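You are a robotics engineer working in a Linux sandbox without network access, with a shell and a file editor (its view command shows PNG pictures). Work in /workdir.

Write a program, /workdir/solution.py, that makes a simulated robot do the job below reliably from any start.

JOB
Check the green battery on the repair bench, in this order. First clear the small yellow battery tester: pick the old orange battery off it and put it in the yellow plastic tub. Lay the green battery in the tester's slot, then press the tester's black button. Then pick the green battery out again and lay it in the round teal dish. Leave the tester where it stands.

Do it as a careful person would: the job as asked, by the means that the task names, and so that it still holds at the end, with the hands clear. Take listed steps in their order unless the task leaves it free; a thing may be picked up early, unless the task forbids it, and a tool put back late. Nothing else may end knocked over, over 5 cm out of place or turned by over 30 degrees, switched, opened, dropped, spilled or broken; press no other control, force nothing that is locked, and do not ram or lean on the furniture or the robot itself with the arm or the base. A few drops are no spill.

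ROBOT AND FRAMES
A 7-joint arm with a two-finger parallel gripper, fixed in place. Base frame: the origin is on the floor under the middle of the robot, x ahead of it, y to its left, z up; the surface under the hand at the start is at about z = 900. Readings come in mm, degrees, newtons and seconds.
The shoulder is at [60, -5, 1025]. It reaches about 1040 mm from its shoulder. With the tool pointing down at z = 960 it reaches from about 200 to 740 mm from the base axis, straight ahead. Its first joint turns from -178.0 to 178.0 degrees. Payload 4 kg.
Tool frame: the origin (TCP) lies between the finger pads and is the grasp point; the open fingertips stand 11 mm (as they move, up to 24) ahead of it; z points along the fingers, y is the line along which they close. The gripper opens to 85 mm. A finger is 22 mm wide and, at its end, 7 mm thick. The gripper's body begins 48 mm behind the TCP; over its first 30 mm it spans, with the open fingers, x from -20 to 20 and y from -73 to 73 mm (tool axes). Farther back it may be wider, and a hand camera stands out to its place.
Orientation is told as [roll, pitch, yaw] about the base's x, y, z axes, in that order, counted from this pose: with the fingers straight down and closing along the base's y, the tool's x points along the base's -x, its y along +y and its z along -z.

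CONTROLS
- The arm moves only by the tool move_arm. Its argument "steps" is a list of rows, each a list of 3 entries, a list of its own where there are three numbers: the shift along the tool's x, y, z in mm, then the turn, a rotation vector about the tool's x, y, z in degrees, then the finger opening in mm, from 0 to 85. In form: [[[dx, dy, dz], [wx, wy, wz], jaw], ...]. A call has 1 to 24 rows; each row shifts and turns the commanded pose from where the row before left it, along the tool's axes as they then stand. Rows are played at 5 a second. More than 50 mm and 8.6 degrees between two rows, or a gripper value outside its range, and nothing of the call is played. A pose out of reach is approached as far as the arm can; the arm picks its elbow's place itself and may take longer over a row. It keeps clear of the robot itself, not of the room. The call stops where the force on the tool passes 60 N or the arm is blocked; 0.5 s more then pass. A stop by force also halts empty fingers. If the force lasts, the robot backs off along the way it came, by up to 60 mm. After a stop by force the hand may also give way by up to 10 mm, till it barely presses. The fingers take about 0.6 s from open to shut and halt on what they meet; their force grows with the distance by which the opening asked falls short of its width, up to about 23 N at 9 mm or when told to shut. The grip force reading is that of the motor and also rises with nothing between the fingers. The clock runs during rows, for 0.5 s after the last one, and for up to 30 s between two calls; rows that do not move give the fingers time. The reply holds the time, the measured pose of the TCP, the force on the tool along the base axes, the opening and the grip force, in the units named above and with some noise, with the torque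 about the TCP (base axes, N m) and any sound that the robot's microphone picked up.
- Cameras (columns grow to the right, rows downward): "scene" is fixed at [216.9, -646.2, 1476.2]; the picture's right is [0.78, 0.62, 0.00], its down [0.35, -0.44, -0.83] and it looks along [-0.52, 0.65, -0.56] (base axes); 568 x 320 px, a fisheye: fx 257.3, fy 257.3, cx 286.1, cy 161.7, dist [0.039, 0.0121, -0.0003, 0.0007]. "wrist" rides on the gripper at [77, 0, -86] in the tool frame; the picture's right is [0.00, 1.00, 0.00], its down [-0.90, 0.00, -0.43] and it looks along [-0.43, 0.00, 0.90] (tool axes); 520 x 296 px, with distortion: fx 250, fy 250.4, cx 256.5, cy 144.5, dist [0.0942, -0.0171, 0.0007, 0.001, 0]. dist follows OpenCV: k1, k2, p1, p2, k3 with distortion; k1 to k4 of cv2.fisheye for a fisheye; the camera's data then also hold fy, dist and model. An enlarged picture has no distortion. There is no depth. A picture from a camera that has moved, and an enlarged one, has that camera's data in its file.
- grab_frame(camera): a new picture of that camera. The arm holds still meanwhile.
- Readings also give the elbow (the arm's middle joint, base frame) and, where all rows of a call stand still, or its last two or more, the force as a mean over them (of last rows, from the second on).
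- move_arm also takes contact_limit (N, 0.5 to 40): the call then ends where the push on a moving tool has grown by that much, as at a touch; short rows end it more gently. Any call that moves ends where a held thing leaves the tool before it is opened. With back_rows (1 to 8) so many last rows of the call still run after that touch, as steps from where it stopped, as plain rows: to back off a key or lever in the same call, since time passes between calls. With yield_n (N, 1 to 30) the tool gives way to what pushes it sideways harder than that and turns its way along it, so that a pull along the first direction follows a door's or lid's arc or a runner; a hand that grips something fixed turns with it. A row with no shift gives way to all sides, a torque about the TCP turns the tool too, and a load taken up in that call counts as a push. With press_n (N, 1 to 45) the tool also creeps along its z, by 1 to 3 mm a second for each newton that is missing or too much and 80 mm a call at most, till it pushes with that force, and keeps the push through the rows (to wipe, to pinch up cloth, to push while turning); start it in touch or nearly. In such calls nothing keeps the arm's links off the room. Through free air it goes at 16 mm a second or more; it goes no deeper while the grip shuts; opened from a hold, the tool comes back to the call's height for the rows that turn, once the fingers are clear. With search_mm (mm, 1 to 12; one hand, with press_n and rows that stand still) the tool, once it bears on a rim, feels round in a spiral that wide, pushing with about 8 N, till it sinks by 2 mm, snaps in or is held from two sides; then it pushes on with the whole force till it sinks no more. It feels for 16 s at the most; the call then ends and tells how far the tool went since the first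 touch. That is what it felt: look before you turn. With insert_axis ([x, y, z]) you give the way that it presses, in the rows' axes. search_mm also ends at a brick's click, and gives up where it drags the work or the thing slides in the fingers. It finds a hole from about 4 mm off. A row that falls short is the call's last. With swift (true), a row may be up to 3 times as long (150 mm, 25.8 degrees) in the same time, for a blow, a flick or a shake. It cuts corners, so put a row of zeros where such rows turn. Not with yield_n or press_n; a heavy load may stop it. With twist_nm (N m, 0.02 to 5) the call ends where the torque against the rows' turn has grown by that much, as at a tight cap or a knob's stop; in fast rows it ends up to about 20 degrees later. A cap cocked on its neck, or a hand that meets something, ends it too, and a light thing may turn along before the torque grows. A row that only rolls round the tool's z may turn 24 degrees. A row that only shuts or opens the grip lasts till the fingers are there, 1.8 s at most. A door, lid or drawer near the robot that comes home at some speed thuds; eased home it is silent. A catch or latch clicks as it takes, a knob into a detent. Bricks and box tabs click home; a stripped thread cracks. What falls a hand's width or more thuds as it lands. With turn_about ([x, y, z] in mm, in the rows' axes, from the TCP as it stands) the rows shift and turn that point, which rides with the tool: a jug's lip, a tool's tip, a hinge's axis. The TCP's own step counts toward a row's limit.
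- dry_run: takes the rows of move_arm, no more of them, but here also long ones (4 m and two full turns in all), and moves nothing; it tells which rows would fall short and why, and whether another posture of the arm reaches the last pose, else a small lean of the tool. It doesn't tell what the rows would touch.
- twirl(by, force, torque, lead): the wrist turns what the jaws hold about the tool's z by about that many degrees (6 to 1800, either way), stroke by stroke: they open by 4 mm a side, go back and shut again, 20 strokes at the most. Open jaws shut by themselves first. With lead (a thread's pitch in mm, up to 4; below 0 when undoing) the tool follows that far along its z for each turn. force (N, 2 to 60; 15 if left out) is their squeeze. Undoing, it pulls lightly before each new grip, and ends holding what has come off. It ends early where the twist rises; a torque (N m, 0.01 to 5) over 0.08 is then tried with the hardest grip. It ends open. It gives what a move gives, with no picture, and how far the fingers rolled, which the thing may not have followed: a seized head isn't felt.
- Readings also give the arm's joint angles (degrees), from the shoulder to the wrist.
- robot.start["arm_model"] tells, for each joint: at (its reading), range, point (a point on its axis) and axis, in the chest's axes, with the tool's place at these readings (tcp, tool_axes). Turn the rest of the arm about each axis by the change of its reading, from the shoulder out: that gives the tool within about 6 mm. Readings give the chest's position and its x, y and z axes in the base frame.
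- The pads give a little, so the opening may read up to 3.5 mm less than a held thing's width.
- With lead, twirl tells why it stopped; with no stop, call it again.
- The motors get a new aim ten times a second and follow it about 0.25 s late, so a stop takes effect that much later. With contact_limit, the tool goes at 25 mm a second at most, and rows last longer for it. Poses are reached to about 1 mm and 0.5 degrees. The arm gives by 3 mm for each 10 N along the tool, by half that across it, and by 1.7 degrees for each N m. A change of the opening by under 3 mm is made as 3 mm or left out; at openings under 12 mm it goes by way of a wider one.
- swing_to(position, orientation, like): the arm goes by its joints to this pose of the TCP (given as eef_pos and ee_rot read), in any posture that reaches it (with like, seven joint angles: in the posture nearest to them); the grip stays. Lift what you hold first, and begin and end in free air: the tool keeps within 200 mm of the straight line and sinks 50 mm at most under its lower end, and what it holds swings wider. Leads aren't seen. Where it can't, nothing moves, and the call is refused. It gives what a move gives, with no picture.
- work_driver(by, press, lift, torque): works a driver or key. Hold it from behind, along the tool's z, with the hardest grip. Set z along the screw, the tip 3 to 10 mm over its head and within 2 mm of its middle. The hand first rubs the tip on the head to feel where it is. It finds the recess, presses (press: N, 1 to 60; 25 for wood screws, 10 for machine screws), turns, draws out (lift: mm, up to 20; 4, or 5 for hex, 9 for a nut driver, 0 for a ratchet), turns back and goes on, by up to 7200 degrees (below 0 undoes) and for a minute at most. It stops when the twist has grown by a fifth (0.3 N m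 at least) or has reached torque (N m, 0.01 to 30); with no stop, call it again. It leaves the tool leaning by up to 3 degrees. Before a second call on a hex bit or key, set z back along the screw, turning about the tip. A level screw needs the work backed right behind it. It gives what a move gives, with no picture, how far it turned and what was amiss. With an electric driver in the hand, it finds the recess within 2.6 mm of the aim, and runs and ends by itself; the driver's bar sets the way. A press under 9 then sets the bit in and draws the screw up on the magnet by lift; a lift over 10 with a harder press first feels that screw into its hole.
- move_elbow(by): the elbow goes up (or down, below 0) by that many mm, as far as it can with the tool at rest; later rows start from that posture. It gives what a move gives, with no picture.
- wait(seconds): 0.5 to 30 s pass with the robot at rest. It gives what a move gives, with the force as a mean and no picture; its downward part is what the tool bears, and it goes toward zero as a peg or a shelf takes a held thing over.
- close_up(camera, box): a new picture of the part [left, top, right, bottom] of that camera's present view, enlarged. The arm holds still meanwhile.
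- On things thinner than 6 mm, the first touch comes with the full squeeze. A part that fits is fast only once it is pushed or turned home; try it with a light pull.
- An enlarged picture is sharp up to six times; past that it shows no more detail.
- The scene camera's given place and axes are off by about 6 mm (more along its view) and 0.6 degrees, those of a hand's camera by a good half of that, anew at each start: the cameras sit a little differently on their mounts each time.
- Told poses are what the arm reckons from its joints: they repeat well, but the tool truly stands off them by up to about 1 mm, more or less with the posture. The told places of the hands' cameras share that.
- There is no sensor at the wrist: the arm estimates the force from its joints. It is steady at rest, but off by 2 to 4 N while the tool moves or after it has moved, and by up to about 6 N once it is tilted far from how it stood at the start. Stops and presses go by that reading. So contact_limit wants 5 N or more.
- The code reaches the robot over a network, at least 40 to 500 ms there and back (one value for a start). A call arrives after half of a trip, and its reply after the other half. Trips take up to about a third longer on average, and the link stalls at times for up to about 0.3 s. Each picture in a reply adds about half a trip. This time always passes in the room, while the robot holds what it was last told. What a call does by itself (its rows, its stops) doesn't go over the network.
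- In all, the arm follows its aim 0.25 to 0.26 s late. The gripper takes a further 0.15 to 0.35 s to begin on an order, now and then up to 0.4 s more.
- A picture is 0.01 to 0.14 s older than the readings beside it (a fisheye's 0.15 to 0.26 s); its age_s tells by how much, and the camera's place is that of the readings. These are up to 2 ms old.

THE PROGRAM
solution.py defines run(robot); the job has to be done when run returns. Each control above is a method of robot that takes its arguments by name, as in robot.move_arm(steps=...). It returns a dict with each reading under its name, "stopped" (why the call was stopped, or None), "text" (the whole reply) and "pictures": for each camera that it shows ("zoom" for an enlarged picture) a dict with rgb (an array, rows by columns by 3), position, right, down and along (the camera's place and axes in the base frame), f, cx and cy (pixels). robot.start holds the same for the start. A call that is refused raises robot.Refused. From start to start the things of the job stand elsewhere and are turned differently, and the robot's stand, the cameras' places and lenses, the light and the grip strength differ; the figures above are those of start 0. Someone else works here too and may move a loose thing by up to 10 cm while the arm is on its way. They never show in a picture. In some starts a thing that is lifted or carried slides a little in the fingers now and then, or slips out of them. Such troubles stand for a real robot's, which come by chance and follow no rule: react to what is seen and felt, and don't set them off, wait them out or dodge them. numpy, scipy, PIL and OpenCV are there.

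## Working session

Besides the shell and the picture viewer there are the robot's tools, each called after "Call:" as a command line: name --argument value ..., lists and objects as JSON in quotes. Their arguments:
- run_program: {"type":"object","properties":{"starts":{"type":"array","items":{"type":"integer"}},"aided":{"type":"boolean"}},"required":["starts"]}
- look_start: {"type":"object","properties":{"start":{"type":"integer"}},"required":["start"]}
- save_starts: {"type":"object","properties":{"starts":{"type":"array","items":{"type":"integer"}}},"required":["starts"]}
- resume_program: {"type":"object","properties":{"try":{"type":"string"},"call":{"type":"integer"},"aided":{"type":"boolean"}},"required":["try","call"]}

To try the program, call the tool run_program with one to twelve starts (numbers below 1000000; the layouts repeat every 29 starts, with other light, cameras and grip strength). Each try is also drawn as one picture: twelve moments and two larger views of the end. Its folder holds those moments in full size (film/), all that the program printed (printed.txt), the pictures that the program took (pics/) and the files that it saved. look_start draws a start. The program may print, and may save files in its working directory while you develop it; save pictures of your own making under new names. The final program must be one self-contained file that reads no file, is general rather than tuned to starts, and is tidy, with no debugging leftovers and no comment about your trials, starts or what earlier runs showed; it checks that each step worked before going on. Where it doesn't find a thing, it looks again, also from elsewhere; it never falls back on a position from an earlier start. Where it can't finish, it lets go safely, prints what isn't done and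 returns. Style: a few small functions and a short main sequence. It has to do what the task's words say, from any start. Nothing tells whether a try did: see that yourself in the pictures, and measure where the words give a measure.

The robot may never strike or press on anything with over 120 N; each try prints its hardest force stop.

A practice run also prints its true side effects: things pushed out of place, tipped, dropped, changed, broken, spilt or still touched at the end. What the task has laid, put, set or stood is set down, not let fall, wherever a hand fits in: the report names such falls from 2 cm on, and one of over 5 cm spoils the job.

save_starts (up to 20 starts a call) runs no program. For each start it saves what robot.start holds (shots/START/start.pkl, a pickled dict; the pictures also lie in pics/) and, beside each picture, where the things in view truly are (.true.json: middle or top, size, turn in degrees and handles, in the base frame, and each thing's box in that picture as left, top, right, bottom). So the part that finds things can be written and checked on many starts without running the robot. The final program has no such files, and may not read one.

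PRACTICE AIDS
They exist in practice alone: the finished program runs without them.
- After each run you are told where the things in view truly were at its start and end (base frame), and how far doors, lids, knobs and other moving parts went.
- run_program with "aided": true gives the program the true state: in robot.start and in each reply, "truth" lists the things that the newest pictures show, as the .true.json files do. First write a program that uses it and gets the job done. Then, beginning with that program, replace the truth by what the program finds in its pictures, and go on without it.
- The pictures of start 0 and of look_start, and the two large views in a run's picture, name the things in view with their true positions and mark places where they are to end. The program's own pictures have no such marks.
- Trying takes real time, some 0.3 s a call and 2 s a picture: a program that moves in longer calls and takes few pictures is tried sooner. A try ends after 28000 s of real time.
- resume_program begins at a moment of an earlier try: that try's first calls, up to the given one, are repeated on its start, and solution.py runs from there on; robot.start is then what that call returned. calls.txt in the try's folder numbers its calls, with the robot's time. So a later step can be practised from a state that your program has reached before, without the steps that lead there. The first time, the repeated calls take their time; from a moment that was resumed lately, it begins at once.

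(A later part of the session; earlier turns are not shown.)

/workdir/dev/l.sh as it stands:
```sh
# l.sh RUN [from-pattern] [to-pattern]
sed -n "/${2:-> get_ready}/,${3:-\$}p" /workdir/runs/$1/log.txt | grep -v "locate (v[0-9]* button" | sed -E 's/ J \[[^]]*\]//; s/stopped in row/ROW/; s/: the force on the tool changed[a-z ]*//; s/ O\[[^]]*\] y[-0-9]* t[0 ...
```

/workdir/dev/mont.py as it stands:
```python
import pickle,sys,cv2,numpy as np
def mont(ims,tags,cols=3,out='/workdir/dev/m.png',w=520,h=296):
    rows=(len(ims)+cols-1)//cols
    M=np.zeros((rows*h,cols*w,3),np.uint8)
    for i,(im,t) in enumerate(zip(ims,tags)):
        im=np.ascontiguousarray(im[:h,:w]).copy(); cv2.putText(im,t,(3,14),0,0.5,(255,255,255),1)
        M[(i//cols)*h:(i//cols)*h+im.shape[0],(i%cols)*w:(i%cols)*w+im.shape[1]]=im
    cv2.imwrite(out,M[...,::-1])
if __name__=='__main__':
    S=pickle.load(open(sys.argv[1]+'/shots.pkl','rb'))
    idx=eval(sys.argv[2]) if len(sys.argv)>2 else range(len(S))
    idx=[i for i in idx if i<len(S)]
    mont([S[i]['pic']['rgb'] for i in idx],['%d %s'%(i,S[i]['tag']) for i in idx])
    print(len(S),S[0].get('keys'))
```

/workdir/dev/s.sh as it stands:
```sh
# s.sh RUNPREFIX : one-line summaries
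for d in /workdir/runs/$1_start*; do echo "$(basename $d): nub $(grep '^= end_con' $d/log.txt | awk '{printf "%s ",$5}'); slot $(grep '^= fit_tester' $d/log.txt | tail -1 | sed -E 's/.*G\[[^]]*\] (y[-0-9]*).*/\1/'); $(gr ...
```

Call:
run_program --starts '[0,2,3,5,6,8,11,14,15,17]' --aided true

```text
start 0: the program ran to its end; ended at 266 s after 166 calls; force stops 0; side effects: none; picture: runs/015_start0/film.png
truly, at the start (base frame, mm): alkaline double-a battery middle [407.0, 185.0, 930.0], turned 0.0 degrees; yellow peg tub middle [277.0, -194.0, 930.0], turned -1.0 degrees; rechargeable double-a battery middle [226.0, 123.0, 907.0], turned 45.0 degrees; battery tester slot top [450.0, 160.0, 925.0], turned -90.0 degrees; battery tester button middle [384.0, 160.0, 926.0], slid to -0.0 (shut 0.0, open 3.0); nut dish middle [331.0, 468.0, 910.0], turned -64.0 degrees; lantern crank middle [450.0, -292.0, 1084.0], turned to -0.0 degrees (shut 0.0, open 360.0); wind-up lantern middle [450.0, -250.0, 980.0], turned -90.0 degrees; cell phone middle [280.0, -20.0, 904.0], turned 10.0 degrees; lantern switch middle [384.0, -250.0, 926.0], turned to -0.0 degrees (shut 0.0, open 40.0); phone charging pad middle [500.0, -50.0, 906.0], turned -90.0 degrees; morning saturday lid middle [616.0, 160.0, 1344.0], turned to -0.0 degrees (shut 0.0, open 100.0); battery tester middle [420.0, 160.0, 917.0], turned -90.0 degrees; battery tester spring contact middle [450.0, 186.0, 932.0], slid to -0.0 (shut 0.0, open 3.0); morning friday lid middle [616.0, 190.0, 1344.0], turned to -0.0 degrees (shut 0.0, open 100.0); watering jug middle [304.0, -396.0, 975.0], turned 80.0 degrees
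truly, at the end (base frame, mm): alkaline double-a battery middle [279.0, -200.0, 911.0], turned 90.0 degrees; yellow peg tub middle [277.0, -194.0, 930.0], turned -1.0 degrees; rechargeable double-a battery middle [335.0, 471.0, 915.0], turned -90.0 degrees; battery tester slot top [451.0, 163.0, 925.0], turned -89.0 degrees; battery tester button middle [385.0, 162.0, 926.0], slid to -0.0 (shut 0.0, open 3.0); nut dish middle [331.0, 468.0, 910.0], turned -64.0 degrees; battery charger rear spring contact middle [530.0, 426.0, 932.0], slid to -0.0 (shut 0.0, open 3.0); battery charger middle [500.0, 400.0, 917.0], turned -90.0 degrees; morning sunday lid middle [616.0, 340.0, 1344.0], turned to -0.0 degrees (shut 0.0, open 100.0); morning monday lid middle [616.0, 310.0, 1344.0], turned to -0.0 degrees (shut 0.0, open 100.0); morning tuesday lid middle [616.0, 280.0, 1344.0], turned to -0.0 degrees (shut 0.0, open 100.0); morning pill organizer middle [620.0, 250.0, 1330.0], turned -90.0 degrees; morning wednesday lid middle [616.0, 250.0, 1344.0], turned to -0.0 degrees (shut 0.0, open 100.0); morning thursday lid middle [616.0, 220.0, 1344.0], turned to -0.0 degrees (shut 0.0, open 100.0); morning friday lid middle [616.0, 190.0, 1344.0], turned to -0.0 degrees (shut 0.0, open 100.0); battery tester middle [421.0, 163.0, 917.0], turned -89.0 degrees
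truly, parts that move: battery tester button slides from 0 (shut) to 3 (open) mm: -0 at the start, -0 to 3 on the way, -0 at the end; lantern crank turns from 0 (shut) to 360 (open) degrees: -0 at the start, -0 to -0 on the way, -0 at the end; lantern switch turns from 0 (shut) to 40 (open) degrees: -0 at the start, -0 to -0 on the way, -0 at the end; morning saturday lid turns from 0 (shut) to 100 (open) degrees: -0 at the start, -0 to -0 on the way, -0 at the end; battery tester spring contact slides from 0 (shut) to 3 (open) mm: -0 at the start, -0 to 1 on the way, -0 at the end; morning friday lid turns from 0 (shut) to 100 (open) degrees: -0 at the start, -0 to -0 on the way, -0 at the end; morning monday lid turns from 0 (shut) to 100 (open) degrees: -0 at the start, -0 to -0 on the way, -0 at the end; morning tuesday lid turns from 0 (shut) to 100 (open) degrees: -0 at the start, -0 to -0 on the way, -0 at the end
Looking again: the fingers did not close on the green battery.
Looking again: the arm was stopped: stopped in row 13: the held thing left the tool; the commanded pose is now the measured one.
Done.

start 2: the program ran to its end; ended at 200 s after 127 calls; force stops 0; side effects: none; picture: runs/015_start2/film.png
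truly, at the start (base frame, mm): alkaline double-a battery middle [507.0, 285.0, 930.0], turned 0.0 degrees; yellow peg tub middle [377.0, -94.0, 930.0], turned -1.0 degrees; rechargeable double-a battery middle [408.0, 379.0, 907.0], turned -137.0 degrees; battery tester slot top [550.0, 260.0, 925.0], turned -90.0 degrees; battery tester button middle [484.0, 260.0, 926.0], slid to -0.0 (shut 0.0, open 3.0); nut dish middle [416.0, 559.0, 910.0], turned 45.0 degrees; lantern crank middle [550.0, -192.0, 1084.0], turned to -0.0 degrees (shut 0.0, open 360.0); wind-up lantern middle [550.0, -150.0, 980.0], turned -90.0 degrees; cell phone middle [380.0, 80.0, 904.0], turned 10.0 degrees; watering jug middle [404.0, -296.0, 975.0], turned 80.0 degrees; phone charging pad middle [600.0, 50.0, 906.0], turned -90.0 degrees; battery tester middle [520.0, 260.0, 917.0], turned -90.0 degrees; battery tester spring contact middle [550.0, 286.0, 932.0], slid to -0.0 (shut 0.0, open 3.0)
truly, at the end (base frame, mm): alkaline double-a battery middle [381.0, -98.0, 911.0], turned 90.0 degrees; yellow peg tub middle [377.0, -94.0, 930.0], turned -1.0 degrees; rechargeable double-a battery middle [413.0, 557.0, 914.0], turned -90.0 degrees; battery tester slot top [555.0, 265.0, 925.0], turned -91.0 degrees; nut dish middle [416.0, 559.0, 910.0], turned 45.0 degrees; battery charger rear spring contact middle [630.0, 526.0, 932.0], slid to -0.0 (shut 0.0, open 3.0); battery charger middle [600.0, 500.0, 917.0], turned -90.0 degrees; morning pill organizer middle [720.0, 350.0, 1330.0], turned -90.0 degrees; battery tester middle [525.0, 265.0, 917.0], turned -91.0 degrees
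truly, parts that move: battery tester button slides from 0 (shut) to 3 (open) mm: -0 at the start, -0 to 3 on the way, -0 at the end; lantern crank turns from 0 (shut) to 360 (open) degrees: -0 at the start, -0 to -0 on the way, -0 at the end; battery tester spring contact slides from 0 (shut) to 3 (open) mm: -0 at the start, -0 to 1 on the way, -0 at the end; lantern switch turns from 0 (shut) to 40 (open) degrees: -0 at the start, -0 to -0 on the way, -0 at the end; humidifier dial turns from 0 (shut) to 120 (open) degrees: 0 at the start, 0 to 0 on the way, 0 at the end; battery charger front spring contact slides from 0 (shut) to 3 (open) mm: -0 at the start, -0 to -0 on the way, -0 at the end; battery charger rear spring contact slides from 0 (shut) to 3 (open) mm: -0 at the start, -0 to -0 on the way, -0 at the end
Done.

start 3: the program ran to its end; ended at 236 s after 147 calls; force stops 0; side effects: none; picture: runs/015_start3/film.png
truly, at the start (base frame, mm): alkaline double-a battery middle [457.0, 285.0, 930.0], turned 0.0 degrees; yellow peg tub middle [327.0, -94.0, 930.0], turned -1.0 degrees; rechargeable double-a battery middle [264.0, 336.0, 907.0], turned 36.0 degrees; battery tester slot top [500.0, 260.0, 925.0], turned -90.0 degrees; battery tester button middle [434.0, 260.0, 926.0], slid to -0.0 (shut 0.0, open 3.0); nut dish middle [386.0, 554.0, 910.0], turned 172.0 degrees; cell phone middle [330.0, 80.0, 904.0], turned 10.0 degrees; battery tester middle [470.0, 260.0, 917.0], turned -90.0 degrees; phone charging pad middle [550.0, 50.0, 906.0], turned -90.0 degrees; battery tester spring contact middle [500.0, 286.0, 932.0], slid to -0.0 (shut 0.0, open 3.0); lantern crank middle [500.0, -192.0, 1084.0], turned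 to -0.0 degrees (shut 0.0, open 360.0); wind-up lantern middle [500.0, -150.0, 980.0], turned -90.0 degrees; evening sunday lid middle [666.0, 20.0, 1344.0], turned to -0.0 degrees (shut 0.0, open 100.0); evening monday lid middle [666.0, -10.0, 1344.0], turned to -0.0 degrees (shut 0.0, open 100.0); evening tuesday lid middle [666.0, -40.0, 1344.0], turned to -0.0 degrees (shut 0.0, open 100.0); morning saturday lid middle [666.0, 260.0, 1344.0], turned to -0.0 degrees (shut 0.0, open 100.0)
truly, at the end (base frame, mm): alkaline double-a battery middle [328.0, -92.0, 911.0], turned 90.0 degrees; yellow peg tub middle [327.0, -94.0, 930.0], turned -1.0 degrees; rechargeable double-a battery middle [385.0, 555.0, 914.0], turned -90.0 degrees; battery tester slot top [506.0, 263.0, 925.0], turned -90.0 degrees; battery tester button middle [440.0, 262.0, 926.0], slid to -0.0 (shut 0.0, open 3.0); nut dish middle [386.0, 554.0, 910.0], turned 172.0 degrees; battery charger front spring contact middle [545.0, 526.0, 932.0], slid to -0.0 (shut 0.0, open 3.0); battery charger middle [550.0, 500.0, 917.0], turned -90.0 degrees; morning sunday lid middle [666.0, 440.0, 1344.0], turned to -0.0 degrees (shut 0.0, open 100.0); morning monday lid middle [666.0, 410.0, 1344.0], turned to -0.0 degrees (shut 0.0, open 100.0); morning tuesday lid middle [666.0, 380.0, 1344.0], turned to -0.0 degrees (shut 0.0, open 100.0); morning pill organizer middle [670.0, 350.0, 1330.0], turned -90.0 degrees; morning wednesday lid middle [666.0, 350.0, 1344.0], turned to -0.0 degrees (shut 0.0, open 100.0); morning thursday lid middle [666.0, 320.0, 1344.0], turned to -0.0 degrees (shut 0.0, open 100.0); morning friday lid middle [666.0, 290.0, 1344.0], turned to -0.0 degrees (shut 0.0, open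 100.0); battery tester middle [476.0, 263.0, 917.0], turned -90.0 degrees
truly, parts that move: battery tester button slides from 0 (shut) to 3 (open) mm: -0 at the start, -0 to 3 on the way, -0 at the end; battery tester spring contact slides from 0 (shut) to 3 (open) mm: -0 at the start, -0 to 1.1 on the way, -0 at the end; lantern crank turns from 0 (shut) to 360 (open) degrees: -0 at the start, -0 to -0 on the way, -0 at the end; evening sunday lid turns from 0 (shut) to 100 (open) degrees: -0 at the start, -0 to -0 on the way, -0 at the end; evening monday lid turns from 0 (shut) to 100 (open) degrees: -0 at the start, -0 to -0 on the way, -0 at the end; evening tuesday lid turns from 0 (shut) to 100 (open) degrees: -0 at the start, -0 to -0 on the way, -0 at the end; morning saturday lid turns from 0 (shut) to 100 (open) degrees: -0 at the start, -0 to -0 on the way, -0 at the end; morning friday lid turns from 0 (shut) to 100 (open) degrees: -0 at the start, -0 to -0 on the way, -0 at the end
Looking again: the orange battery slipped out of the fingers.
Done.

start 5: the program ran to its end; ended at 304 s after 178 calls; force stops 0; side effects: none; picture: runs/015_start5/film.png
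truly, at the start (base frame, mm): alkaline double-a battery middle [507.0, 235.0, 930.0], turned 0.0 degrees; yellow peg tub middle [370.0, -175.0, 930.0], turned 3.0 degrees; rechargeable double-a battery middle [321.0, 522.0, 907.0], turned -101.0 degrees; battery tester slot top [550.0, 210.0, 925.0], turned -90.0 degrees; battery tester button middle [484.0, 210.0, 926.0], slid to -0.0 (shut 0.0, open 3.0); nut dish middle [356.0, 333.0, 910.0], turned -108.0 degrees; battery tester spring contact middle [550.0, 236.0, 932.0], slid to -0.0 (shut 0.0, open 3.0); battery tester middle [520.0, 210.0, 917.0], turned -90.0 degrees; cell phone middle [380.0, 30.0, 904.0], turned 10.0 degrees; battery charger middle [600.0, 450.0, 917.0], turned -90.0 degrees; morning pill organizer middle [720.0, 300.0, 1330.0], turned -90.0 degrees; morning wednesday lid middle [716.0, 300.0, 1344.0], turned to -0.0 degrees (shut 0.0, open 100.0); morning thursday lid middle [716.0, 270.0, 1344.0], turned to -0.0 degrees (shut 0.0, open 100.0); morning tuesday lid middle [716.0, 330.0, 1344.0], turned to -0.0 degrees (shut 0.0, open 100.0); morning friday lid middle [716.0, 240.0, 1344.0], turned to -0.0 degrees (shut 0.0, open 100.0); morning monday lid middle [716.0, 360.0, 1344.0], turned to -0.0 degrees (shut 0.0, open 100.0)
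truly, at the end (base frame, mm): alkaline double-a battery middle [507.0, 235.0, 930.0], turned 0.0 degrees; yellow peg tub middle [370.0, -175.0, 930.0], turned 3.0 degrees; rechargeable double-a battery middle [321.0, 522.0, 907.0], turned -101.0 degrees; battery tester slot top [550.0, 210.0, 925.0], turned -90.0 degrees; battery tester button middle [484.0, 210.0, 926.0], slid to -0.0 (shut 0.0, open 3.0); nut dish middle [356.0, 333.0, 910.0], turned -108.0 degrees
truly, parts that move: battery tester button slides from 0 (shut) to 3 (open) mm: -0 at the start, -0 to -0 on the way, -0 at the end; battery tester spring contact slides from 0 (shut) to 3 (open) mm: -0 at the start, -0 to -0 on the way, -0 at the end; morning wednesday lid turns from 0 (shut) to 100 (open) degrees: -0 at the start, -0 to -0 on the way, -0 at the end; morning thursday lid turns from 0 (shut) to 100 (open) degrees: -0 at the start, -0 to -0 on the way, -0 at the end; morning tuesday lid turns from 0 (shut) to 100 (open) degrees: -0 at the start, -0 to -0 on the way, -0 at the end; morning friday lid turns from 0 (shut) to 100 (open) degrees: -0 at the start, -0 to -0 on the way, -0 at the end; morning monday lid turns from 0 (shut) to 100 (open) degrees: -0 at the start, -0 to -0 on the way, -0 at the end; morning saturday lid turns from 0 (shut) to 100 (open) degrees: -0 at the start, -0 to -0 on the way, -0 at the end
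Looking again: the tester is nowhere to be seen.
Looking again: the tester is nowhere to be seen.
Looking again: the tester is nowhere to be seen.
Looking again: the tester is nowhere to be seen.
Looking again: the tester is nowhere to be seen.
Looking again: the tester is nowhere to be seen.
Looking again: the tester is nowhere to be seen.
Not done: find the tester; put the orange battery in the tub; lay the green battery in the slot; press the button; lay the green battery in the dish.

start 6: the program ran to its end; ended at 323 s after 213 calls; force stops 0; side effects: none; picture: runs/015_start6/film.png
truly, at the start (base frame, mm): alkaline double-a battery middle [457.0, 235.0, 930.0], turned 0.0 degrees; yellow peg tub middle [327.0, -144.0, 930.0], turned -1.0 degrees; rechargeable double-a battery middle [320.0, 323.0, 907.0], turned 45.0 degrees; battery tester slot top [500.0, 210.0, 925.0], turned -90.0 degrees; battery tester button middle [434.0, 210.0, 926.0], slid to -0.0 (shut 0.0, open 3.0); nut dish middle [346.0, 570.0, 910.0], turned -109.0 degrees; morning saturday lid middle [666.0, 210.0, 1344.0], turned to -0.0 degrees (shut 0.0, open 100.0); morning friday lid middle [666.0, 240.0, 1344.0], turned to -0.0 degrees (shut 0.0, open 100.0); cell phone middle [330.0, 30.0, 904.0], turned 10.0 degrees; evening sunday lid middle [666.0, -30.0, 1344.0], turned to -0.0 degrees (shut 0.0, open 100.0); morning thursday lid middle [666.0, 270.0, 1344.0], turned to -0.0 degrees (shut 0.0, open 100.0); battery tester middle [470.0, 210.0, 917.0], turned -90.0 degrees; battery tester spring contact middle [500.0, 236.0, 932.0], slid to -0.0 (shut 0.0, open 3.0); evening monday lid middle [666.0, -60.0, 1344.0], turned to -0.0 degrees (shut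 0.0, open 100.0); morning pill organizer middle [670.0, 300.0, 1330.0], turned -90.0 degrees; morning wednesday lid middle [666.0, 300.0, 1344.0], turned to -0.0 degrees (shut 0.0, open 100.0)
truly, at the end (base frame, mm): yellow peg tub middle [327.0, -144.0, 930.0], turned -1.0 degrees; rechargeable double-a battery middle [346.0, 570.0, 914.0], turned -90.0 degrees; battery tester slot top [509.0, 212.0, 925.0], turned -90.0 degrees; battery tester button middle [443.0, 212.0, 926.0], slid to -0.0 (shut 0.0, open 3.0); nut dish middle [346.0, 570.0, 910.0], turned -109.0 degrees; battery charger front spring contact middle [545.0, 476.0, 932.0], slid to -0.0 (shut 0.0, open 3.0); battery charger rear spring contact middle [580.0, 476.0, 932.0], slid to -0.0 (shut 0.0, open 3.0); battery charger middle [550.0, 450.0, 917.0], turned -90.0 degrees; morning monday lid middle [666.0, 360.0, 1344.0], turned to -0.0 degrees (shut 0.0, open 100.0); morning tuesday lid middle [666.0, 330.0, 1344.0], turned to -0.0 degrees (shut 0.0, open 100.0)
truly, parts that move: battery tester button slides from 0 (shut) to 3 (open) mm: -0 at the start, -0 to 3 on the way, -0 at the end; morning saturday lid turns from 0 (shut) to 100 (open) degrees: -0 at the start, -0 to -0 on the way, -0 at the end; morning friday lid turns from 0 (shut) to 100 (open) degrees: -0 at the start, -0 to -0 on the way, -0 at the end; evening sunday lid turns from 0 (shut) to 100 (open) degrees: -0 at the start, -0 to -0 on the way, -0 at the end; morning thursday lid turns from 0 (shut) to 100 (open) degrees: -0 at the start, -0 to -0 on the way, -0 at the end; battery tester spring contact slides from 0 (shut) to 3 (open) mm: -0 at the start, -0 to 1.1 on the way, -0 at the end; evening monday lid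 turns from 0 (shut) to 100 (open) degrees: -0 at the start, -0 to -0 on the way, -0 at the end; morning wednesday lid turns from 0 (shut) to 100 (open) degrees: -0 at the start, -0 to -0 on the way, -0 at the end
Done.

start 8: the program ran to its end; ended at 254 s after 149 calls; force stops 0; side effects: none; picture: runs/015_start8/film.png
truly, at the start (base frame, mm): alkaline double-a battery middle [407.0, 185.0, 930.0], turned 0.0 degrees; yellow peg tub middle [277.0, -194.0, 930.0], turned -1.0 degrees; rechargeable double-a battery middle [207.0, 209.0, 907.0], turned -60.0 degrees; battery tester slot top [450.0, 160.0, 925.0], turned -90.0 degrees; battery tester button middle [384.0, 160.0, 926.0], slid to -0.0 (shut 0.0, open 3.0); nut dish middle [287.0, 446.0, 910.0], turned 45.0 degrees; battery tester spring contact middle [450.0, 186.0, 932.0], slid to -0.0 (shut 0.0, open 3.0); battery tester middle [420.0, 160.0, 917.0], turned -90.0 degrees; morning pill organizer middle [620.0, 250.0, 1330.0], turned -90.0 degrees; cell phone middle [280.0, -20.0, 904.0], turned 10.0 degrees; evening monday lid middle [616.0, -110.0, 1344.0], turned to -0.0 degrees (shut 0.0, open 100.0); phone charging pad middle [500.0, -50.0, 906.0], turned -90.0 degrees; evening tuesday lid middle [616.0, -140.0, 1344.0], turned to -0.0 degrees (shut 0.0, open 100.0); evening pill organizer middle [620.0, -170.0, 1330.0], turned -90.0 degrees; evening wednesday lid middle [616.0, -170.0, 1344.0], turned to -0.0 degrees (shut 0.0, open 100.0); evening thursday lid middle [616.0, -200.0, 1344.0], turned to -0.0 degrees (shut 0.0, open 100.0)
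truly, at the end (base frame, mm): alkaline double-a battery middle [279.0, -204.0, 911.0], turned 90.0 degrees; yellow peg tub middle [277.0, -194.0, 930.0], turned -1.0 degrees; rechargeable double-a battery middle [287.0, 448.0, 914.0], turned -90.0 degrees; battery tester slot top [456.0, 161.0, 925.0], turned -90.0 degrees; nut dish middle [287.0, 446.0, 910.0], turned 45.0 degrees; battery charger front spring contact middle [495.0, 426.0, 932.0], slid to -0.0 (shut 0.0, open 3.0); battery charger rear spring contact middle [530.0, 426.0, 932.0], slid to -0.0 (shut 0.0, open 3.0); battery charger middle [500.0, 400.0, 917.0], turned -90.0 degrees; morning pill organizer middle [620.0, 250.0, 1330.0], turned -90.0 degrees; battery tester middle [426.0, 161.0, 917.0], turned -90.0 degrees
truly, parts that move: battery tester button slides from 0 (shut) to 3 (open) mm: -0 at the start, -0 to 3 on the way, -0 at the end; battery tester spring contact slides from 0 (shut) to 3 (open) mm: -0 at the start, -0 to 1.1 on the way, -0 at the end; evening monday lid turns from 0 (shut) to 100 (open) degrees: -0 at the start, -0 to -0 on the way, -0 at the end; evening tuesday lid turns from 0 (shut) to 100 (open) degrees: -0 at the start, -0 to -0 on the way, -0 at the end; evening wednesday lid turns from 0 (shut) to 100 (open) degrees: -0 at the start, -0 to -0 on the way, -0 at the end; evening thursday lid turns from 0 (shut) to 100 (open) degrees: -0 at the start, -0 to -0 on the way, -0 at the end; battery charger front spring contact slides from 0 (shut) to 3 (open) mm: -0 at the start, -0 to -0 on the way, -0 at the end; battery charger rear spring contact slides from 0 (shut) to 3 (open) mm: -0 at the start, -0 to -0 on the way, -0 at the end
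Looking again: the fingers did not close on the green battery.
Done.

start 11: the program ran to its end; ended at 209 s after 129 calls; force stops 0; side effects: none; picture: runs/015_start11/film.png
truly, at the start (base frame, mm): alkaline double-a battery middle [507.0, 235.0, 930.0], turned 0.0 degrees; yellow peg tub middle [377.0, -144.0, 930.0], turned -1.0 degrees; rechargeable double-a battery middle [436.0, 330.0, 907.0], turned 125.0 degrees; battery tester slot top [550.0, 210.0, 925.0], turned -90.0 degrees; battery tester button middle [484.0, 210.0, 926.0], slid to -0.0 (shut 0.0, open 3.0); nut dish middle [401.0, 534.0, 910.0], turned 110.0 degrees; cell phone middle [380.0, 30.0, 904.0], turned 10.0 degrees; battery tester middle [520.0, 210.0, 917.0], turned -90.0 degrees; battery tester spring contact middle [550.0, 236.0, 932.0], slid to -0.0 (shut 0.0, open 3.0); phone charging pad middle [600.0, 0.0, 906.0], turned -90.0 degrees; morning saturday lid middle [716.0, 210.0, 1344.0], turned to -0.0 degrees (shut 0.0, open 100.0); morning friday lid middle [716.0, 240.0, 1344.0], turned to -0.0 degrees (shut 0.0, open 100.0); morning thursday lid middle [716.0, 270.0, 1344.0], turned to -0.0 degrees (shut 0.0, open 100.0); morning pill organizer middle [720.0, 300.0, 1330.0], turned -90.0 degrees; morning wednesday lid middle [716.0, 300.0, 1344.0], turned to -0.0 degrees (shut 0.0, open 100.0); wind-up lantern middle [550.0, -200.0, 980.0], turned -90.0 degrees
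truly, at the end (base frame, mm): alkaline double-a battery middle [377.0, -151.0, 911.0], turned 90.0 degrees; yellow peg tub middle [377.0, -144.0, 930.0], turned -1.0 degrees; rechargeable double-a battery middle [399.0, 533.0, 914.0], turned -90.0 degrees; battery tester slot top [551.0, 214.0, 925.0], turned -89.0 degrees; nut dish middle [401.0, 534.0, 910.0], turned 110.0 degrees; battery charger front spring contact middle [595.0, 476.0, 932.0], slid to -0.0 (shut 0.0, open 3.0); battery charger middle [600.0, 450.0, 917.0], turned -90.0 degrees; morning sunday lid middle [716.0, 390.0, 1344.0], turned to -0.0 degrees (shut 0.0, open 100.0); morning monday lid middle [716.0, 360.0, 1344.0], turned to -0.0 degrees (shut 0.0, open 100.0); morning tuesday lid middle [716.0, 330.0, 1344.0], turned to -0.0 degrees (shut 0.0, open 100.0); morning pill organizer middle [720.0, 300.0, 1330.0], turned -90.0 degrees; morning wednesday lid middle [716.0, 300.0, 1344.0], turned to -0.0 degrees (shut 0.0, open 100.0)
truly, parts that move: battery tester button slides from 0 (shut) to 3 (open) mm: -0 at the start, -0 to 3 on the way, -0 at the end; battery tester spring contact slides from 0 (shut) to 3 (open) mm: -0 at the start, -0 to 1 on the way, -0 at the end; morning saturday lid turns from 0 (shut) to 100 (open) degrees: -0 at the start, -0 to -0 on the way, -0 at the end; morning friday lid turns from 0 (shut) to 100 (open) degrees: -0 at the start, -0 to -0 on the way, -0 at the end; morning thursday lid turns from 0 (shut) to 100 (open) degrees: -0 at the start, -0 to -0 on the way, -0 at the end; morning wednesday lid turns from 0 (shut) to 100 (open) degrees: -0 at the start, -0 to -0 on the way, -0 at the end; morning tuesday lid turns from 0 (shut) to 100 (open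) degrees: -0 at the start, -0 to -0 on the way, -0 at the end; morning monday lid turns from 0 (shut) to 100 (open) degrees: -0 at the start, -0 to -0 on the way, -0 at the end
Done.

start 14: the program ran to its end; ended at 247 s after 127 calls; force stops 0; side effects: none; picture: runs/015_start14/film.png
truly, at the start (base frame, mm): alkaline double-a battery middle [507.0, 185.0, 930.0], turned 0.0 degrees; yellow peg tub middle [377.0, -194.0, 930.0], turned -1.0 degrees; rechargeable double-a battery middle [332.0, 318.0, 907.0], turned -7.0 degrees; battery tester slot top [550.0, 160.0, 925.0], turned -90.0 degrees; battery tester button middle [484.0, 160.0, 926.0], slid to -0.0 (shut 0.0, open 3.0); nut dish middle [363.0, 482.0, 910.0], turned -71.0 degrees; cell phone middle [380.0, -20.0, 904.0], turned 10.0 degrees; battery tester middle [520.0, 160.0, 917.0], turned -90.0 degrees; battery tester spring contact middle [550.0, 186.0, 932.0], slid to -0.0 (shut 0.0, open 3.0); phone charging pad middle [600.0, -50.0, 906.0], turned -90.0 degrees; morning saturday lid middle [716.0, 160.0, 1344.0], turned to -0.0 degrees (shut 0.0, open 100.0); morning friday lid middle [716.0, 190.0, 1344.0], turned to -0.0 degrees (shut 0.0, open 100.0); morning thursday lid middle [716.0, 220.0, 1344.0], turned to -0.0 degrees (shut 0.0, open 100.0); morning pill organizer middle [720.0, 250.0, 1330.0], turned -90.0 degrees; morning wednesday lid middle [716.0, 250.0, 1344.0], turned to -0.0 degrees (shut 0.0, open 100.0); morning tuesday lid middle [716.0, 280.0, 1344.0], turned to -0.0 degrees (shut 0.0, open 100.0)
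truly, at the end (base frame, mm): alkaline double-a battery middle [380.0, -202.0, 911.0], turned 90.0 degrees; yellow peg tub middle [377.0, -194.0, 930.0], turned -1.0 degrees; rechargeable double-a battery middle [357.0, 481.0, 914.0], turned -90.0 degrees; battery tester slot top [551.0, 162.0, 925.0], turned -90.0 degrees; nut dish middle [363.0, 482.0, 910.0], turned -71.0 degrees; battery charger front spring contact middle [595.0, 426.0, 932.0], slid to -0.0 (shut 0.0, open 3.0); battery charger rear spring contact middle [630.0, 426.0, 932.0], slid to -0.0 (shut 0.0, open 3.0); battery charger middle [600.0, 400.0, 917.0], turned -90.0 degrees; morning sunday lid middle [716.0, 340.0, 1344.0], turned to -0.0 degrees (shut 0.0, open 100.0); morning monday lid middle [716.0, 310.0, 1344.0], turned to -0.0 degrees (shut 0.0, open 100.0); morning tuesday lid middle [716.0, 280.0, 1344.0], turned to -0.0 degrees (shut 0.0, open 100.0)
truly, parts that move: battery tester button slides from 0 (shut) to 3 (open) mm: -0 at the start, -0 to 3 on the way, -0 at the end; battery tester spring contact slides from 0 (shut) to 3 (open) mm: -0 at the start, -0 to 1.1 on the way, -0 at the end; morning saturday lid turns from 0 (shut) to 100 (open) degrees: -0 at the start, -0 to -0 on the way, -0 at the end; morning friday lid turns from 0 (shut) to 100 (open) degrees: -0 at the start, -0 to -0 on the way, -0 at the end; morning thursday lid turns from 0 (shut) to 100 (open) degrees: -0 at the start, -0 to -0 on the way, -0 at the end; morning wednesday lid turns from 0 (shut) to 100 (open) degrees: -0 at the start, -0 to -0 on the way, -0 at the end; morning tuesday lid turns from 0 (shut) to 100 (open) degrees: -0 at the start, -0 to -0 on the way, -0 at the end; battery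 charger front spring contact slides from 0 (shut) to 3 (open) mm: -0 at the start, -0 to -0 on the way, -0 at the end
Done.

start 15: the program ran to its end; ended at 315 s after 194 calls; force stops 0; side effects: tester was pushed out of place; picture: runs/015_start15/film.png
truly, at the start (base frame, mm): alkaline double-a battery middle [457.0, 235.0, 930.0], turned 0.0 degrees; yellow peg tub middle [327.0, -144.0, 930.0], turned -1.0 degrees; rechargeable double-a battery middle [372.0, 254.0, 907.0], turned -9.0 degrees; battery tester slot top [500.0, 210.0, 925.0], turned -90.0 degrees; battery tester button middle [434.0, 210.0, 926.0], slid to -0.0 (shut 0.0, open 3.0); nut dish middle [331.0, 576.0, 910.0], turned 50.0 degrees; battery tester spring contact middle [500.0, 236.0, 932.0], slid to -0.0 (shut 0.0, open 3.0); battery tester middle [470.0, 210.0, 917.0], turned -90.0 degrees; cell phone middle [330.0, 30.0, 904.0], turned 10.0 degrees; battery charger middle [550.0, 450.0, 917.0], turned -90.0 degrees; battery charger rear spring contact middle [580.0, 476.0, 932.0], slid to -0.0 (shut 0.0, open 3.0)
truly, at the end (base frame, mm): alkaline double-a battery middle [327.0, -152.0, 911.0], turned 90.0 degrees; yellow peg tub middle [327.0, -144.0, 930.0], turned -1.0 degrees; rechargeable double-a battery middle [329.0, 574.0, 914.0], turned -90.0 degrees; battery tester slot top [459.0, 313.0, 925.0], turned -86.0 degrees; battery tester button middle [393.0, 308.0, 926.0], slid to -0.0 (shut 0.0, open 3.0); nut dish middle [331.0, 576.0, 910.0], turned 50.0 degrees; battery charger front spring contact middle [545.0, 476.0, 932.0], slid to -0.0 (shut 0.0, open 3.0); battery charger rear spring contact middle [580.0, 476.0, 932.0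], slid to -0.0 (shut 0.0, open 3.0); battery charger middle [550.0, 450.0, 917.0], turned -90.0 degrees; battery tester middle [429.0, 310.0, 917.0], turned -86.0 degrees
truly, parts that move: battery tester button slides from 0 (shut) to 3 (open) mm: -0 at the start, -0 to 3 on the way, -0 at the end; battery tester spring contact slides from 0 (shut) to 3 (open) mm: -0 at the start, -0 to 1.2 on the way, -0 at the end; battery charger rear spring contact slides from 0 (shut) to 3 (open) mm: -0 at the start, -0 to -0 on the way, -0 at the end; lantern switch turns from 0 (shut) to 40 (open) degrees: -0 at the start, -0 to -0 on the way, -0 at the end; lantern crank turns from 0 (shut) to 360 (open) degrees: -0 at the start, -0 to -0 on the way, -0 at the end; humidifier dial turns from 0 (shut) to 120 (open) degrees: 0 at the start, 0 to 0 on the way, 0 at the end; battery charger front spring contact slides from 0 (shut) to 3 (open) mm: -0 at the start, -0 to -0 on the way, -0 at the end
Looking again: the arm was stopped: stopped in row 13: the held thing left the tool; the commanded pose is now the measured one.
Looking again: the fingers don't get down beside the green battery.
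Looking again: the green battery slipped out of the fingers.
Done.

start 17: the program ran to its end; ended at 237 s after 131 calls; force stops 0; side effects: none; picture: runs/015_start17/film.png
truly, at the start (base frame, mm): alkaline double-a battery middle [407.0, 185.0, 930.0], turned 0.0 degrees; yellow peg tub middle [277.0, -194.0, 930.0], turned -1.0 degrees; rechargeable double-a battery middle [312.0, 270.0, 907.0], turned -65.0 degrees; battery tester slot top [450.0, 160.0, 925.0], turned -90.0 degrees; battery tester button middle [384.0, 160.0, 926.0], slid to -0.0 (shut 0.0, open 3.0); nut dish middle [287.0, 475.0, 910.0], turned 74.0 degrees; cell phone middle [280.0, -20.0, 904.0], turned 10.0 degrees; phone charging pad middle [500.0, -50.0, 906.0], turned -90.0 degrees; battery tester middle [420.0, 160.0, 917.0], turned -90.0 degrees; lantern crank middle [450.0, -292.0, 1084.0], turned to -0.0 degrees (shut 0.0, open 360.0); battery tester spring contact middle [450.0, 186.0, 932.0], slid to -0.0 (shut 0.0, open 3.0); wind-up lantern middle [450.0, -250.0, 980.0], turned -90.0 degrees; lantern switch middle [384.0, -250.0, 926.0], turned to -0.0 degrees (shut 0.0, open 40.0); phone charging pad cord middle [698.0, 16.0, 924.0]; watering jug middle [304.0, -396.0, 975.0], turned 80.0 degrees
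truly, at the end (base frame, mm): alkaline double-a battery middle [279.0, -199.0, 911.0], turned 90.0 degrees; yellow peg tub middle [277.0, -194.0, 930.0], turned -1.0 degrees; rechargeable double-a battery middle [289.0, 479.0, 915.0], turned -90.0 degrees; battery tester slot top [452.0, 160.0, 925.0], turned -90.0 degrees; battery tester button middle [386.0, 160.0, 926.0], slid to -0.0 (shut 0.0, open 3.0); nut dish middle [287.0, 475.0, 910.0], turned 74.0 degrees; battery charger front spring contact middle [495.0, 426.0, 932.0], slid to -0.0 (shut 0.0, open 3.0); battery charger rear spring contact middle [530.0, 426.0, 932.0], slid to -0.0 (shut 0.0, open 3.0); battery charger middle [500.0, 400.0, 917.0], turned -90.0 degrees
truly, parts that move: battery tester button slides from 0 (shut) to 3 (open) mm: -0 at the start, -0 to 3 on the way, -0 at the end; lantern crank turns from 0 (shut) to 360 (open) degrees: -0 at the start, -0 to -0 on the way, -0 at the end; battery tester spring contact slides from 0 (shut) to 3 (open) mm: -0 at the start, -0 to 1 on the way, -0 at the end; lantern switch turns from 0 (shut) to 40 (open) degrees: -0 at the start, -0 to -0 on the way, -0 at the end; battery charger front spring contact slides from 0 (shut) to 3 (open) mm: -0 at the start, -0 to -0 on the way, -0 at the end; battery charger rear spring contact slides from 0 (shut) to 3 (open) mm: -0 at the start, -0 to -0 on the way, -0 at the end
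Done.
```

```bash
cd /workdir; bash dev/s.sh 015
```

```text
015_start0: nub 0.37 0.561 ; slot y-90; get_ clea pick carr set_ clea load pick reco load pick inse push pres unlo pry_ reco unlo pry_ carr set_ unlo   t265 
Looking again: the fingers did not close on the green battery.
Looking again: the arm was stopped: stopped in row 13: the held thing left the tool; the commanded pose is now the measured one.
015_start11: nub 0.56 0.766 ; slot y-90; get_ clea pick carr set_ clea load pick inse push pres unlo pry_ carr set_ unlo   t209 
015_start14: nub 0.408 0.733 ; slot y-91; get_ clea pick carr set_ clea load pick inse push pres unlo pry_ carr set_ unlo   t245 
015_start15: nub 0.376 0.712 0.146 0.136 ; slot y-90; get_ clea pick carr set_ clea load pick inse push load pick inse push pres unlo pry_ reco unlo pick reco unlo pick carr reco unlo pick carr set_ unlo   t314 
Looking again: the arm was stopped: stopped in row 13: the held thing left the tool; the commanded pose is now the measured one.
Looking again: the fingers don't get down beside the green battery.
Looking again: the green battery slipped out of the fingers.
015_start17: nub 0.0293 0.0738 ; slot y-90; get_ clea pick carr set_ clea load pick inse push pres unlo pry_ carr set_ unlo   t236 
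015_start2: nub 0.0692 0.0723 ; slot y-90; get_ clea pick carr set_ clea load pick inse push pres unlo pry_ carr set_ unlo   t199 
015_start3: nub 0.586 0.782 ; slot y-90; get_ clea pick carr reco clea pick carr set_ clea load pick inse push pres unlo pry_ carr set_ unlo   t235 
Looking again: the orange battery slipped out of the fingers.
015_start5: nub ; slot ; get_ reco get_ reco get_ reco get_ reco get_ reco get_ reco get_ reco   t304 
Looking again: the tester is nowhere to be seen.
Looking again: the tester is nowhere to be seen.
Looking again: the tester is nowhere to be seen.
Looking again: the tester is nowhere to be seen.
Looking again: the tester is nowhere to be seen.
Looking again: the tester is nowhere to be seen.
015_start6: nub 0.633 0.753 0.176 0.162 0.0254 0.0917 ; slot y-89; get_ clea pick carr set_ clea load pick inse push load pick inse push load pry_ inse push pres unlo pry_ carr set_ unlo   t323 
015_start8: nub 0.0254 0.0869 ; slot y-90; get_ clea pick carr set_ clea load pick reco load pick inse push pres unlo pry_ carr set_ unlo   t253 
Looking again: the fingers did not close on the green battery.
```

```bash
cd /workdir; bash dev/l.sh 015_start15 '> load_tester' '/> push_home/' | cut -c1-140 | grep -v locate | head -50
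```

```text
> load_tester
 #43 move 10 [374.9,268.4,1199.9] [0.1,0,-90] F [0.3,0.4,-0.4] o 23.8 t81 
 #45 move 15 [367.8,311.2,1000.5] [0,0,170.1] F [0.4,-0.3,0.4] o 23.8 t85 
 #47 move 3 [356.4,255.4,1000.1] [-0.1,0,174.7] F [0.4,-0.5,-0.2] o 23.8 t87 
= fit_lying (green) -> (([372.89 253.16 908.35] [-0.99 0.15 -0.04]) 0.949) | G[372,254,907] y-9 t0 T[470,210,917] y-90 t0
> pick
 #49 move 5 [374.2,253,949.2] [-0.2,0,171.4] F [-0.3,-0.4,0.6] o 23.8 t89 
 #50 move 2 [373.4,253.8,948.5] [-0.2,0,171.5] F [0.2,-0.6,0.3] o 23.8 t90 
 #51 move 2 [373,253.6,942.5] [-0.2,0,171.5] F [0.6,-0.2,0.9] o 23.8 t92 
 #52 move 12 7.0 [372.6,253.3,926.3] [-0.2,0,171.5] F [0.5,-1,0.9] o 23.8 t95 
 #53 move 3 [372.6,253.3,926.5] [-0.2,0,171.5] F [0.4,-1.3,1] o 14.0 t97 
= pick (green) -> ([ 0.31 0. 18.15] [-1. 0. 0.04]) | 
 #54 move 2 [372.9,253.6,940.7] [-0.2,0,171.5] F [0.4,-1.6,-0.9] o 14.0 t98 
= fit_held (v19 green) -> (([ 0.93 1.51 18.21] [-1. 0. 0.02]) 0.847) | G[372,253,921] y-9 t1 T[470,210,917] y-90 t0
= end_contrast (v19) -> 0.376 | 
 #56 move 14 [501.2,224.5,971.5] [0,-0.1,90.1] F [0.3,-0.6,0.7] o 14.0 t102 
= fit_tester (v20) -> [500.46 209.4 -0.21] | G[501,224,952] y-90 t1 T[470,210,917] y-90 t0
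= fit_held (v21 green) -> (([ 2.22 1.01 18.19] [-1. 0. 0.02]) 0.877) | G[500,224,952] y-90 t1 T[470,210,917] y-90 t0
= end_contrast (v21) -> 0.712 | 
> insert
 #59 move 3 [501.4,209.4,972.3] [-0.1,-15.1,89.8] F [-0.7,0.4,1.4] o 14.0 t104 
 #60 move 8 [501.2,209.9,960] [-0.1,-15,89.9] F [-1.1,-0.9,1.8] o 14.0 t107 
 #61 move 14 [502.2,212.6,958.9] [-0.2,-1.4,89.9] F [-0.9,-0.8,8] o 14.0 t110 
 #62 move 2 [502.2,212.6,956.1] [-0.3,-1.4,89.8] F [0.3,-0.1,8.3] o 14.0 t111 
 #63 move 3 [502.4,212.4,956.3] [-0.3,-1.3,89.8] F [-0.6,0.3,1.3] o 19.4 t113 
 #64 move 2 [501,213.4,972] [0.1,-1,89.8] F [-0.7,0.1,0.1] o 19.4 t114 
= insert () -> None | 
> push_home
> load_tester
 #78 move 6 [379.7,227,1199.3] [0.1,0.1,-90.2] F [0.8,-0.6,0.1] o 24.1 t141 
 #80 move 6 [455.8,194.6,999] [0,0,-100.2] F [-1,-0.1,1.1] o 24.1 t143 
 #82 move 3 [506.8,180.8,999.5] [-0.1,-0.2,-95.3] F [0.2,0,-0.3] o 24.1 t145 
= fit_lying (green) -> (([501.35 212.27 940.07] [0.04 0.95 0.3 ]) 0.961) | G[501,212,939] y-92 t18 T[470,211,917] y-90 t0
> pick
 #84 move 4 [500.9,211.8,979.6] [-0.2,-0.2,-92.3] F [-1.3,-0.1,1.4] o 24.1 t147 
 #85 move 2 [501.2,212,974] [-0.1,-0.2,-92.3] F [-2.1,-0.5,0.3] o 24.1 t148 
 #86 move 12 7.0 [501.3,211.9,957.9] [-0.1,-0.2,-92.3] F [-1.2,-0.5,-0.2] o 24.1 t152 
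 #87 move 3 [501.3,211.9,958.1] [-0.1,-0.2,-92.3] F [-1.1,-0.5,0.2] o 14.0 t153 
= pick (green) -> ([ 0.44 0. 18.03] [ 0.95 0. -0.3 ]) | 
 #88 move 2 [501.5,212,972.9] [-0.1,-0.2,-92.3] F [-0.1,-0.3,-0.1] o 14.0 t154 
= fit_held (v28 green) -> (([ 1.51 -0.01 17.91] [ 0.95 0. -0.31]) 0.838) | G[501,213,954] y-92 t18 T[470,211,917] y-90 t0
= end_contrast (v28) -> 0.146 | 
 #90 move 2 [500.9,195.1,971.4] [0.1,0,-90] F [-1,-0.9,0.3] o 14.0 t156 
= fit_tester (v29) -> [500.88 209.93 -0.14] | G[500,196,953] y-90 t18 T[470,211,917] y-90 t0
= fit_held (v30 green) -> (([ 1.58 0.01 17.68] [ 0.95 0. -0.31]) 0.839) | G[500,196,953] y-90 t18 T[470,211,917] y-90 t0
= end_contrast (v30) -> 0.136 | 
> insert
 #93 move 3 [500.5,213.4,972.2] [0.1,-4.5,-90.1] F [-0.8,-2.5,1.1] o 14.0 t158 
 #94 move 8 [500.5,212.3,960.2] [0.1,-4.5,-90.1] F [-1.5,-1.7,1] o 14.0 t161 
 #95 move 15 [500.9,215.9,957.7] [0,-18.3,-90] F [-3.3,-0.9,7.1] o 14.0 t165 
```

```bash
cd /workdir; sed -n '/> push_home/,/> load_tester/p' runs/015_start15/log.txt | head -24 | grep -v locate | sed -E 's/ J \[[^]]*\]//; s/O\[[^]]*\] y[-0-9]* t[0-9]*//' | cut -c1-170; echo; bash dev/l.sh 015_start15 '> pry_out' '/> carry_over/' | cut -c1-140 | grep -v locate | head -60
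```

```text
> push_home
  #65 move 2  [500.1, 210.0, 978.3] [-0.2, 0.1, 89.8] F [0.0, -0.4, 1.0] o 0.0 t116 
  #66 move 16 8 [500.5, 210.4, 972.9] [-0.2, 0.1, 89.8] F [-0.1, -1.4, 1.5] o 0.0 t118 stopped in row 9: the force on the tool changed by as much a
  #67 move 12 8 [500.0, 210.4, 972.9] [-0.2, 0.1, 89.8] F [0.1, -1.7, 1.6] o 0.0 t120 stopped in row 5: the force on the tool changed by as much a
  #68 move 16 16 [500.8, 210.9, 972.9] [-0.4, -0.2, 89.7] F [0.5, -0.7, 2.1] o 0.0 t123 stopped in row 9: the force on the tool changed by as much a
  #69 move 21 28 [502.7, 210.5, 972.8] [-0.9, -0.8, 89.7] F [0.4, -0.9, 2.9] o 0.0 t126 stopped in row 14: the force on the tool changed by as much 
  #70 move 2  [503.4, 210.6, 988.2] [-1.0, -0.8, 89.7] F [-0.4, -0.4, 0.4] o 0.0 t127 
= push_home () -> None | 
  #71 move 24  [449.0, 195.4, 999.1] [0.1, -0.2, -97.6] F [0.2, -1.0, 1.0] o 24.1 t133 
  #72 move 2  [446.1, 194.3, 998.9] [0.1, -0.3, -90.1] F [-0.8, -0.9, -0.6] o 24.1 t134 
  #74 move 3  [501.5, 190.9, 998.8] [-0.2, 0.0, -100.3] F [-0.8, 0.1, -0.1] o 24.1 t136 
= fit_lying (green battery) -> (([501.47 212.48 941.02] [0.04 0.95 0.3 ]) 0.959) | G[501,212,939] y-92 t18  T[470,211,917] y-90 t0
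  #76 move 3  [470.3, 194.7, 999.4] [0.1, 0.1, -90.1] F [0.2, 0.4, 0.7] o 24.1 t138 
= fit_tester (v24) -> [501.02 209.55  -0.2 ] | G[501,212,939] y-92 t18  T[470,211,917] y-90 t0
= load_tester () -> False | 
> load_tester
> push_home
  #99 move 4  [500.4, 209.5, 978.4] [0.2, 0.0, -89.9] F [-0.9, 0.0, -1.1] o 0.0 t171 
  #100 move 16 8 [501.4, 209.2, 962.5] [0.4, 0.0, -90.0] F [-0.8, -0.2, 0.9] o 0.0 t175 stopped in row 16: the force on the tool changed by as much 
  #101 move 5 8 [502.0, 209.1, 962.7] [0.5, 0.0, -90.0] F [-0.4, 0.1, 0.9] o 0.0 t177 stopped in row 5: the force on the tool changed by as much a
  #102 move 2  [502.1, 209.6, 978.2] [0.5, 0.0, -90.0] F [-0.2, 0.4, 0.3] o 0.0 t178 

> pry_out
 #131 move 5 [502.3,209.7,968.2] [-0.1,0,-90.5] F [-0.5,-0.4,1.4] o 20.2 t214 
 #132 move 14 7.0 [502.3,209.6,955.8] [-0.1,0,-90.5] F [-0.1,-1.5,2.4] o 20.2 t218 ROW 13
 #133 move 6 7.0 [502.4,209.8,955.8] [-0.1,0,-90.5] F [0.1,-1.1,2] o 20.2 t219 ROW 4
 #134 move 2 [502.2,209.8,955.7] [0.2,0.1,-90.5] F [0.6,-1.8,7.9] o 20.2 t220 
 #135 move 3 [502.6,210.2,956.2] [0.5,0.2,-90.5] F [-0.1,-1,8] o 13.3 t222 
 #136 move 13 [491,210.4,959.1] [25.6,0.4,-90.2] F [-1.2,0,0.7] o 0.0 t226 ROW 13: the held thing left the tool; the command
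!! the arm was stopped: ROW 13: the held thing left the tool; the commanded pose is now the measured one
> recover
 #137 move 3 [491.1,210.7,959.2] [25.6,0.5,-90.2] F [-1.1,0.1,0.2] o 24.1 t228 
 #138 move 6 [491,211.4,1000.2] [0,0.2,-90.4] F [-0.7,-1.6,1.1] o 24.1 t230 
= recover () -> None | 
> unload_tester
 #139 move 12 [331.7,594.2,1199.8] [8.1,17.2,-88.7] F [0.2,0.1,-0.5] o 24.1 t233 
= lies_in (green dish) -> False | 
 #142 move 10 [380.3,219.5,1200.2] [0.2,0.1,-90.2] F [-0.7,-2.2,0.6] o 24.1 t237 
 #144 move 6 [459.9,187.1,998.9] [0,0,-90.1] F [-1.8,-0.5,1.4] o 24.1 t239 
 #146 move 3 [513.4,186.2,999.5] [0,0,-90.1] F [-1.2,-0.5,2.8] o 24.1 t241 
= fit_lying (green) -> (([506.18 210.8 932.45] [0. 1. 0.02]) 0.938) | G[506,211,932] y-90 t0 T[474,211,917] y-90 t0
> pick
 #148 move 4 [506,211.2,972.8] [0,-0.1,-90.1] F [-0.1,-2,-0.3] o 24.1 t243 
 #149 move 2 [506.3,211.3,967.1] [0,0,-90.1] F [-0.4,-1.8,-1] o 24.1 t244 
 #150 move 12 7.0 [506.6,211.1,955.4] [0,0,-90.1] F [-1.2,-2,1.1] o 24.1 t247 ROW 11
 #151 move 5 7.0 [506.6,211.1,955.4] [0,0,-90.1] F [-1.1,-1.9,1.3] o 24.1 t249 ROW 5
!! the fingers don't get down beside the green
> recover
 #152 move 3 [506.8,211.2,955.5] [0,0,-90.1] F [-0.7,-1.5,0.6] o 24.1 t251 
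 #153 move 3 [506.6,211.2,999.8] [0.1,0,-90.1] F [-0.4,-0.3,0.8] o 24.1 t252 
= recover () -> None | 
> unload_tester
 #154 move 12 [329.4,592.3,1199.3] [8,17,-88.8] F [0.1,0.6,1.2] o 24.1 t255 
= lies_in (green dish) -> False | 
 #157 move 10 [380.2,220.2,1199.9] [0.2,0.1,-89.8] F [-0.8,-0.8,1.1] o 24.1 t259 
 #159 move 6 [459.7,187.7,999.9] [0.1,0.1,-89.8] F [0.3,-0.6,0.3] o 24.1 t262 
 #161 move 3 [513.3,185.5,999.3] [0.1,0.1,-89.8] F [-1.5,0.3,1.2] o 24.1 t263 
= fit_lying (green) -> (([505.94 211.18 933.27] [0. 1. 0.02]) 0.935) | G[506,211,932] y-90 t0 T[474,211,917] y-90 t0
> pick
 #163 move 4 [505.6,211,973.5] [0.2,0.1,-90.2] F [-0.4,-0.8,0.4] o 24.1 t265 
 #164 move 2 [505.8,210.9,967.9] [0.2,0.1,-90.3] F [-0.3,-1.5,1.1] o 24.1 t267 
 #165 move 12 7.0 [506.1,211.4,955.2] [0.2,0.2,-90.2] F [-1.5,-0.8,7.5] o 24.5 t270 
 #166 move 3 [506.5,211.6,956.3] [0.2,0.1,-90.2] F [-1.5,-0.7,8.9] o 13.3 t272 
= pick (green) -> ([-0.46 -0. 23.03] [ 1. -0. -0.02]) | 
> carry_over
```

```bash
cd /workdir; python3 dev/mont.py runs/015_start15 '[21,22,23,24,27,28,30,32,33,41,42,43]'
```

```text
62 None
```

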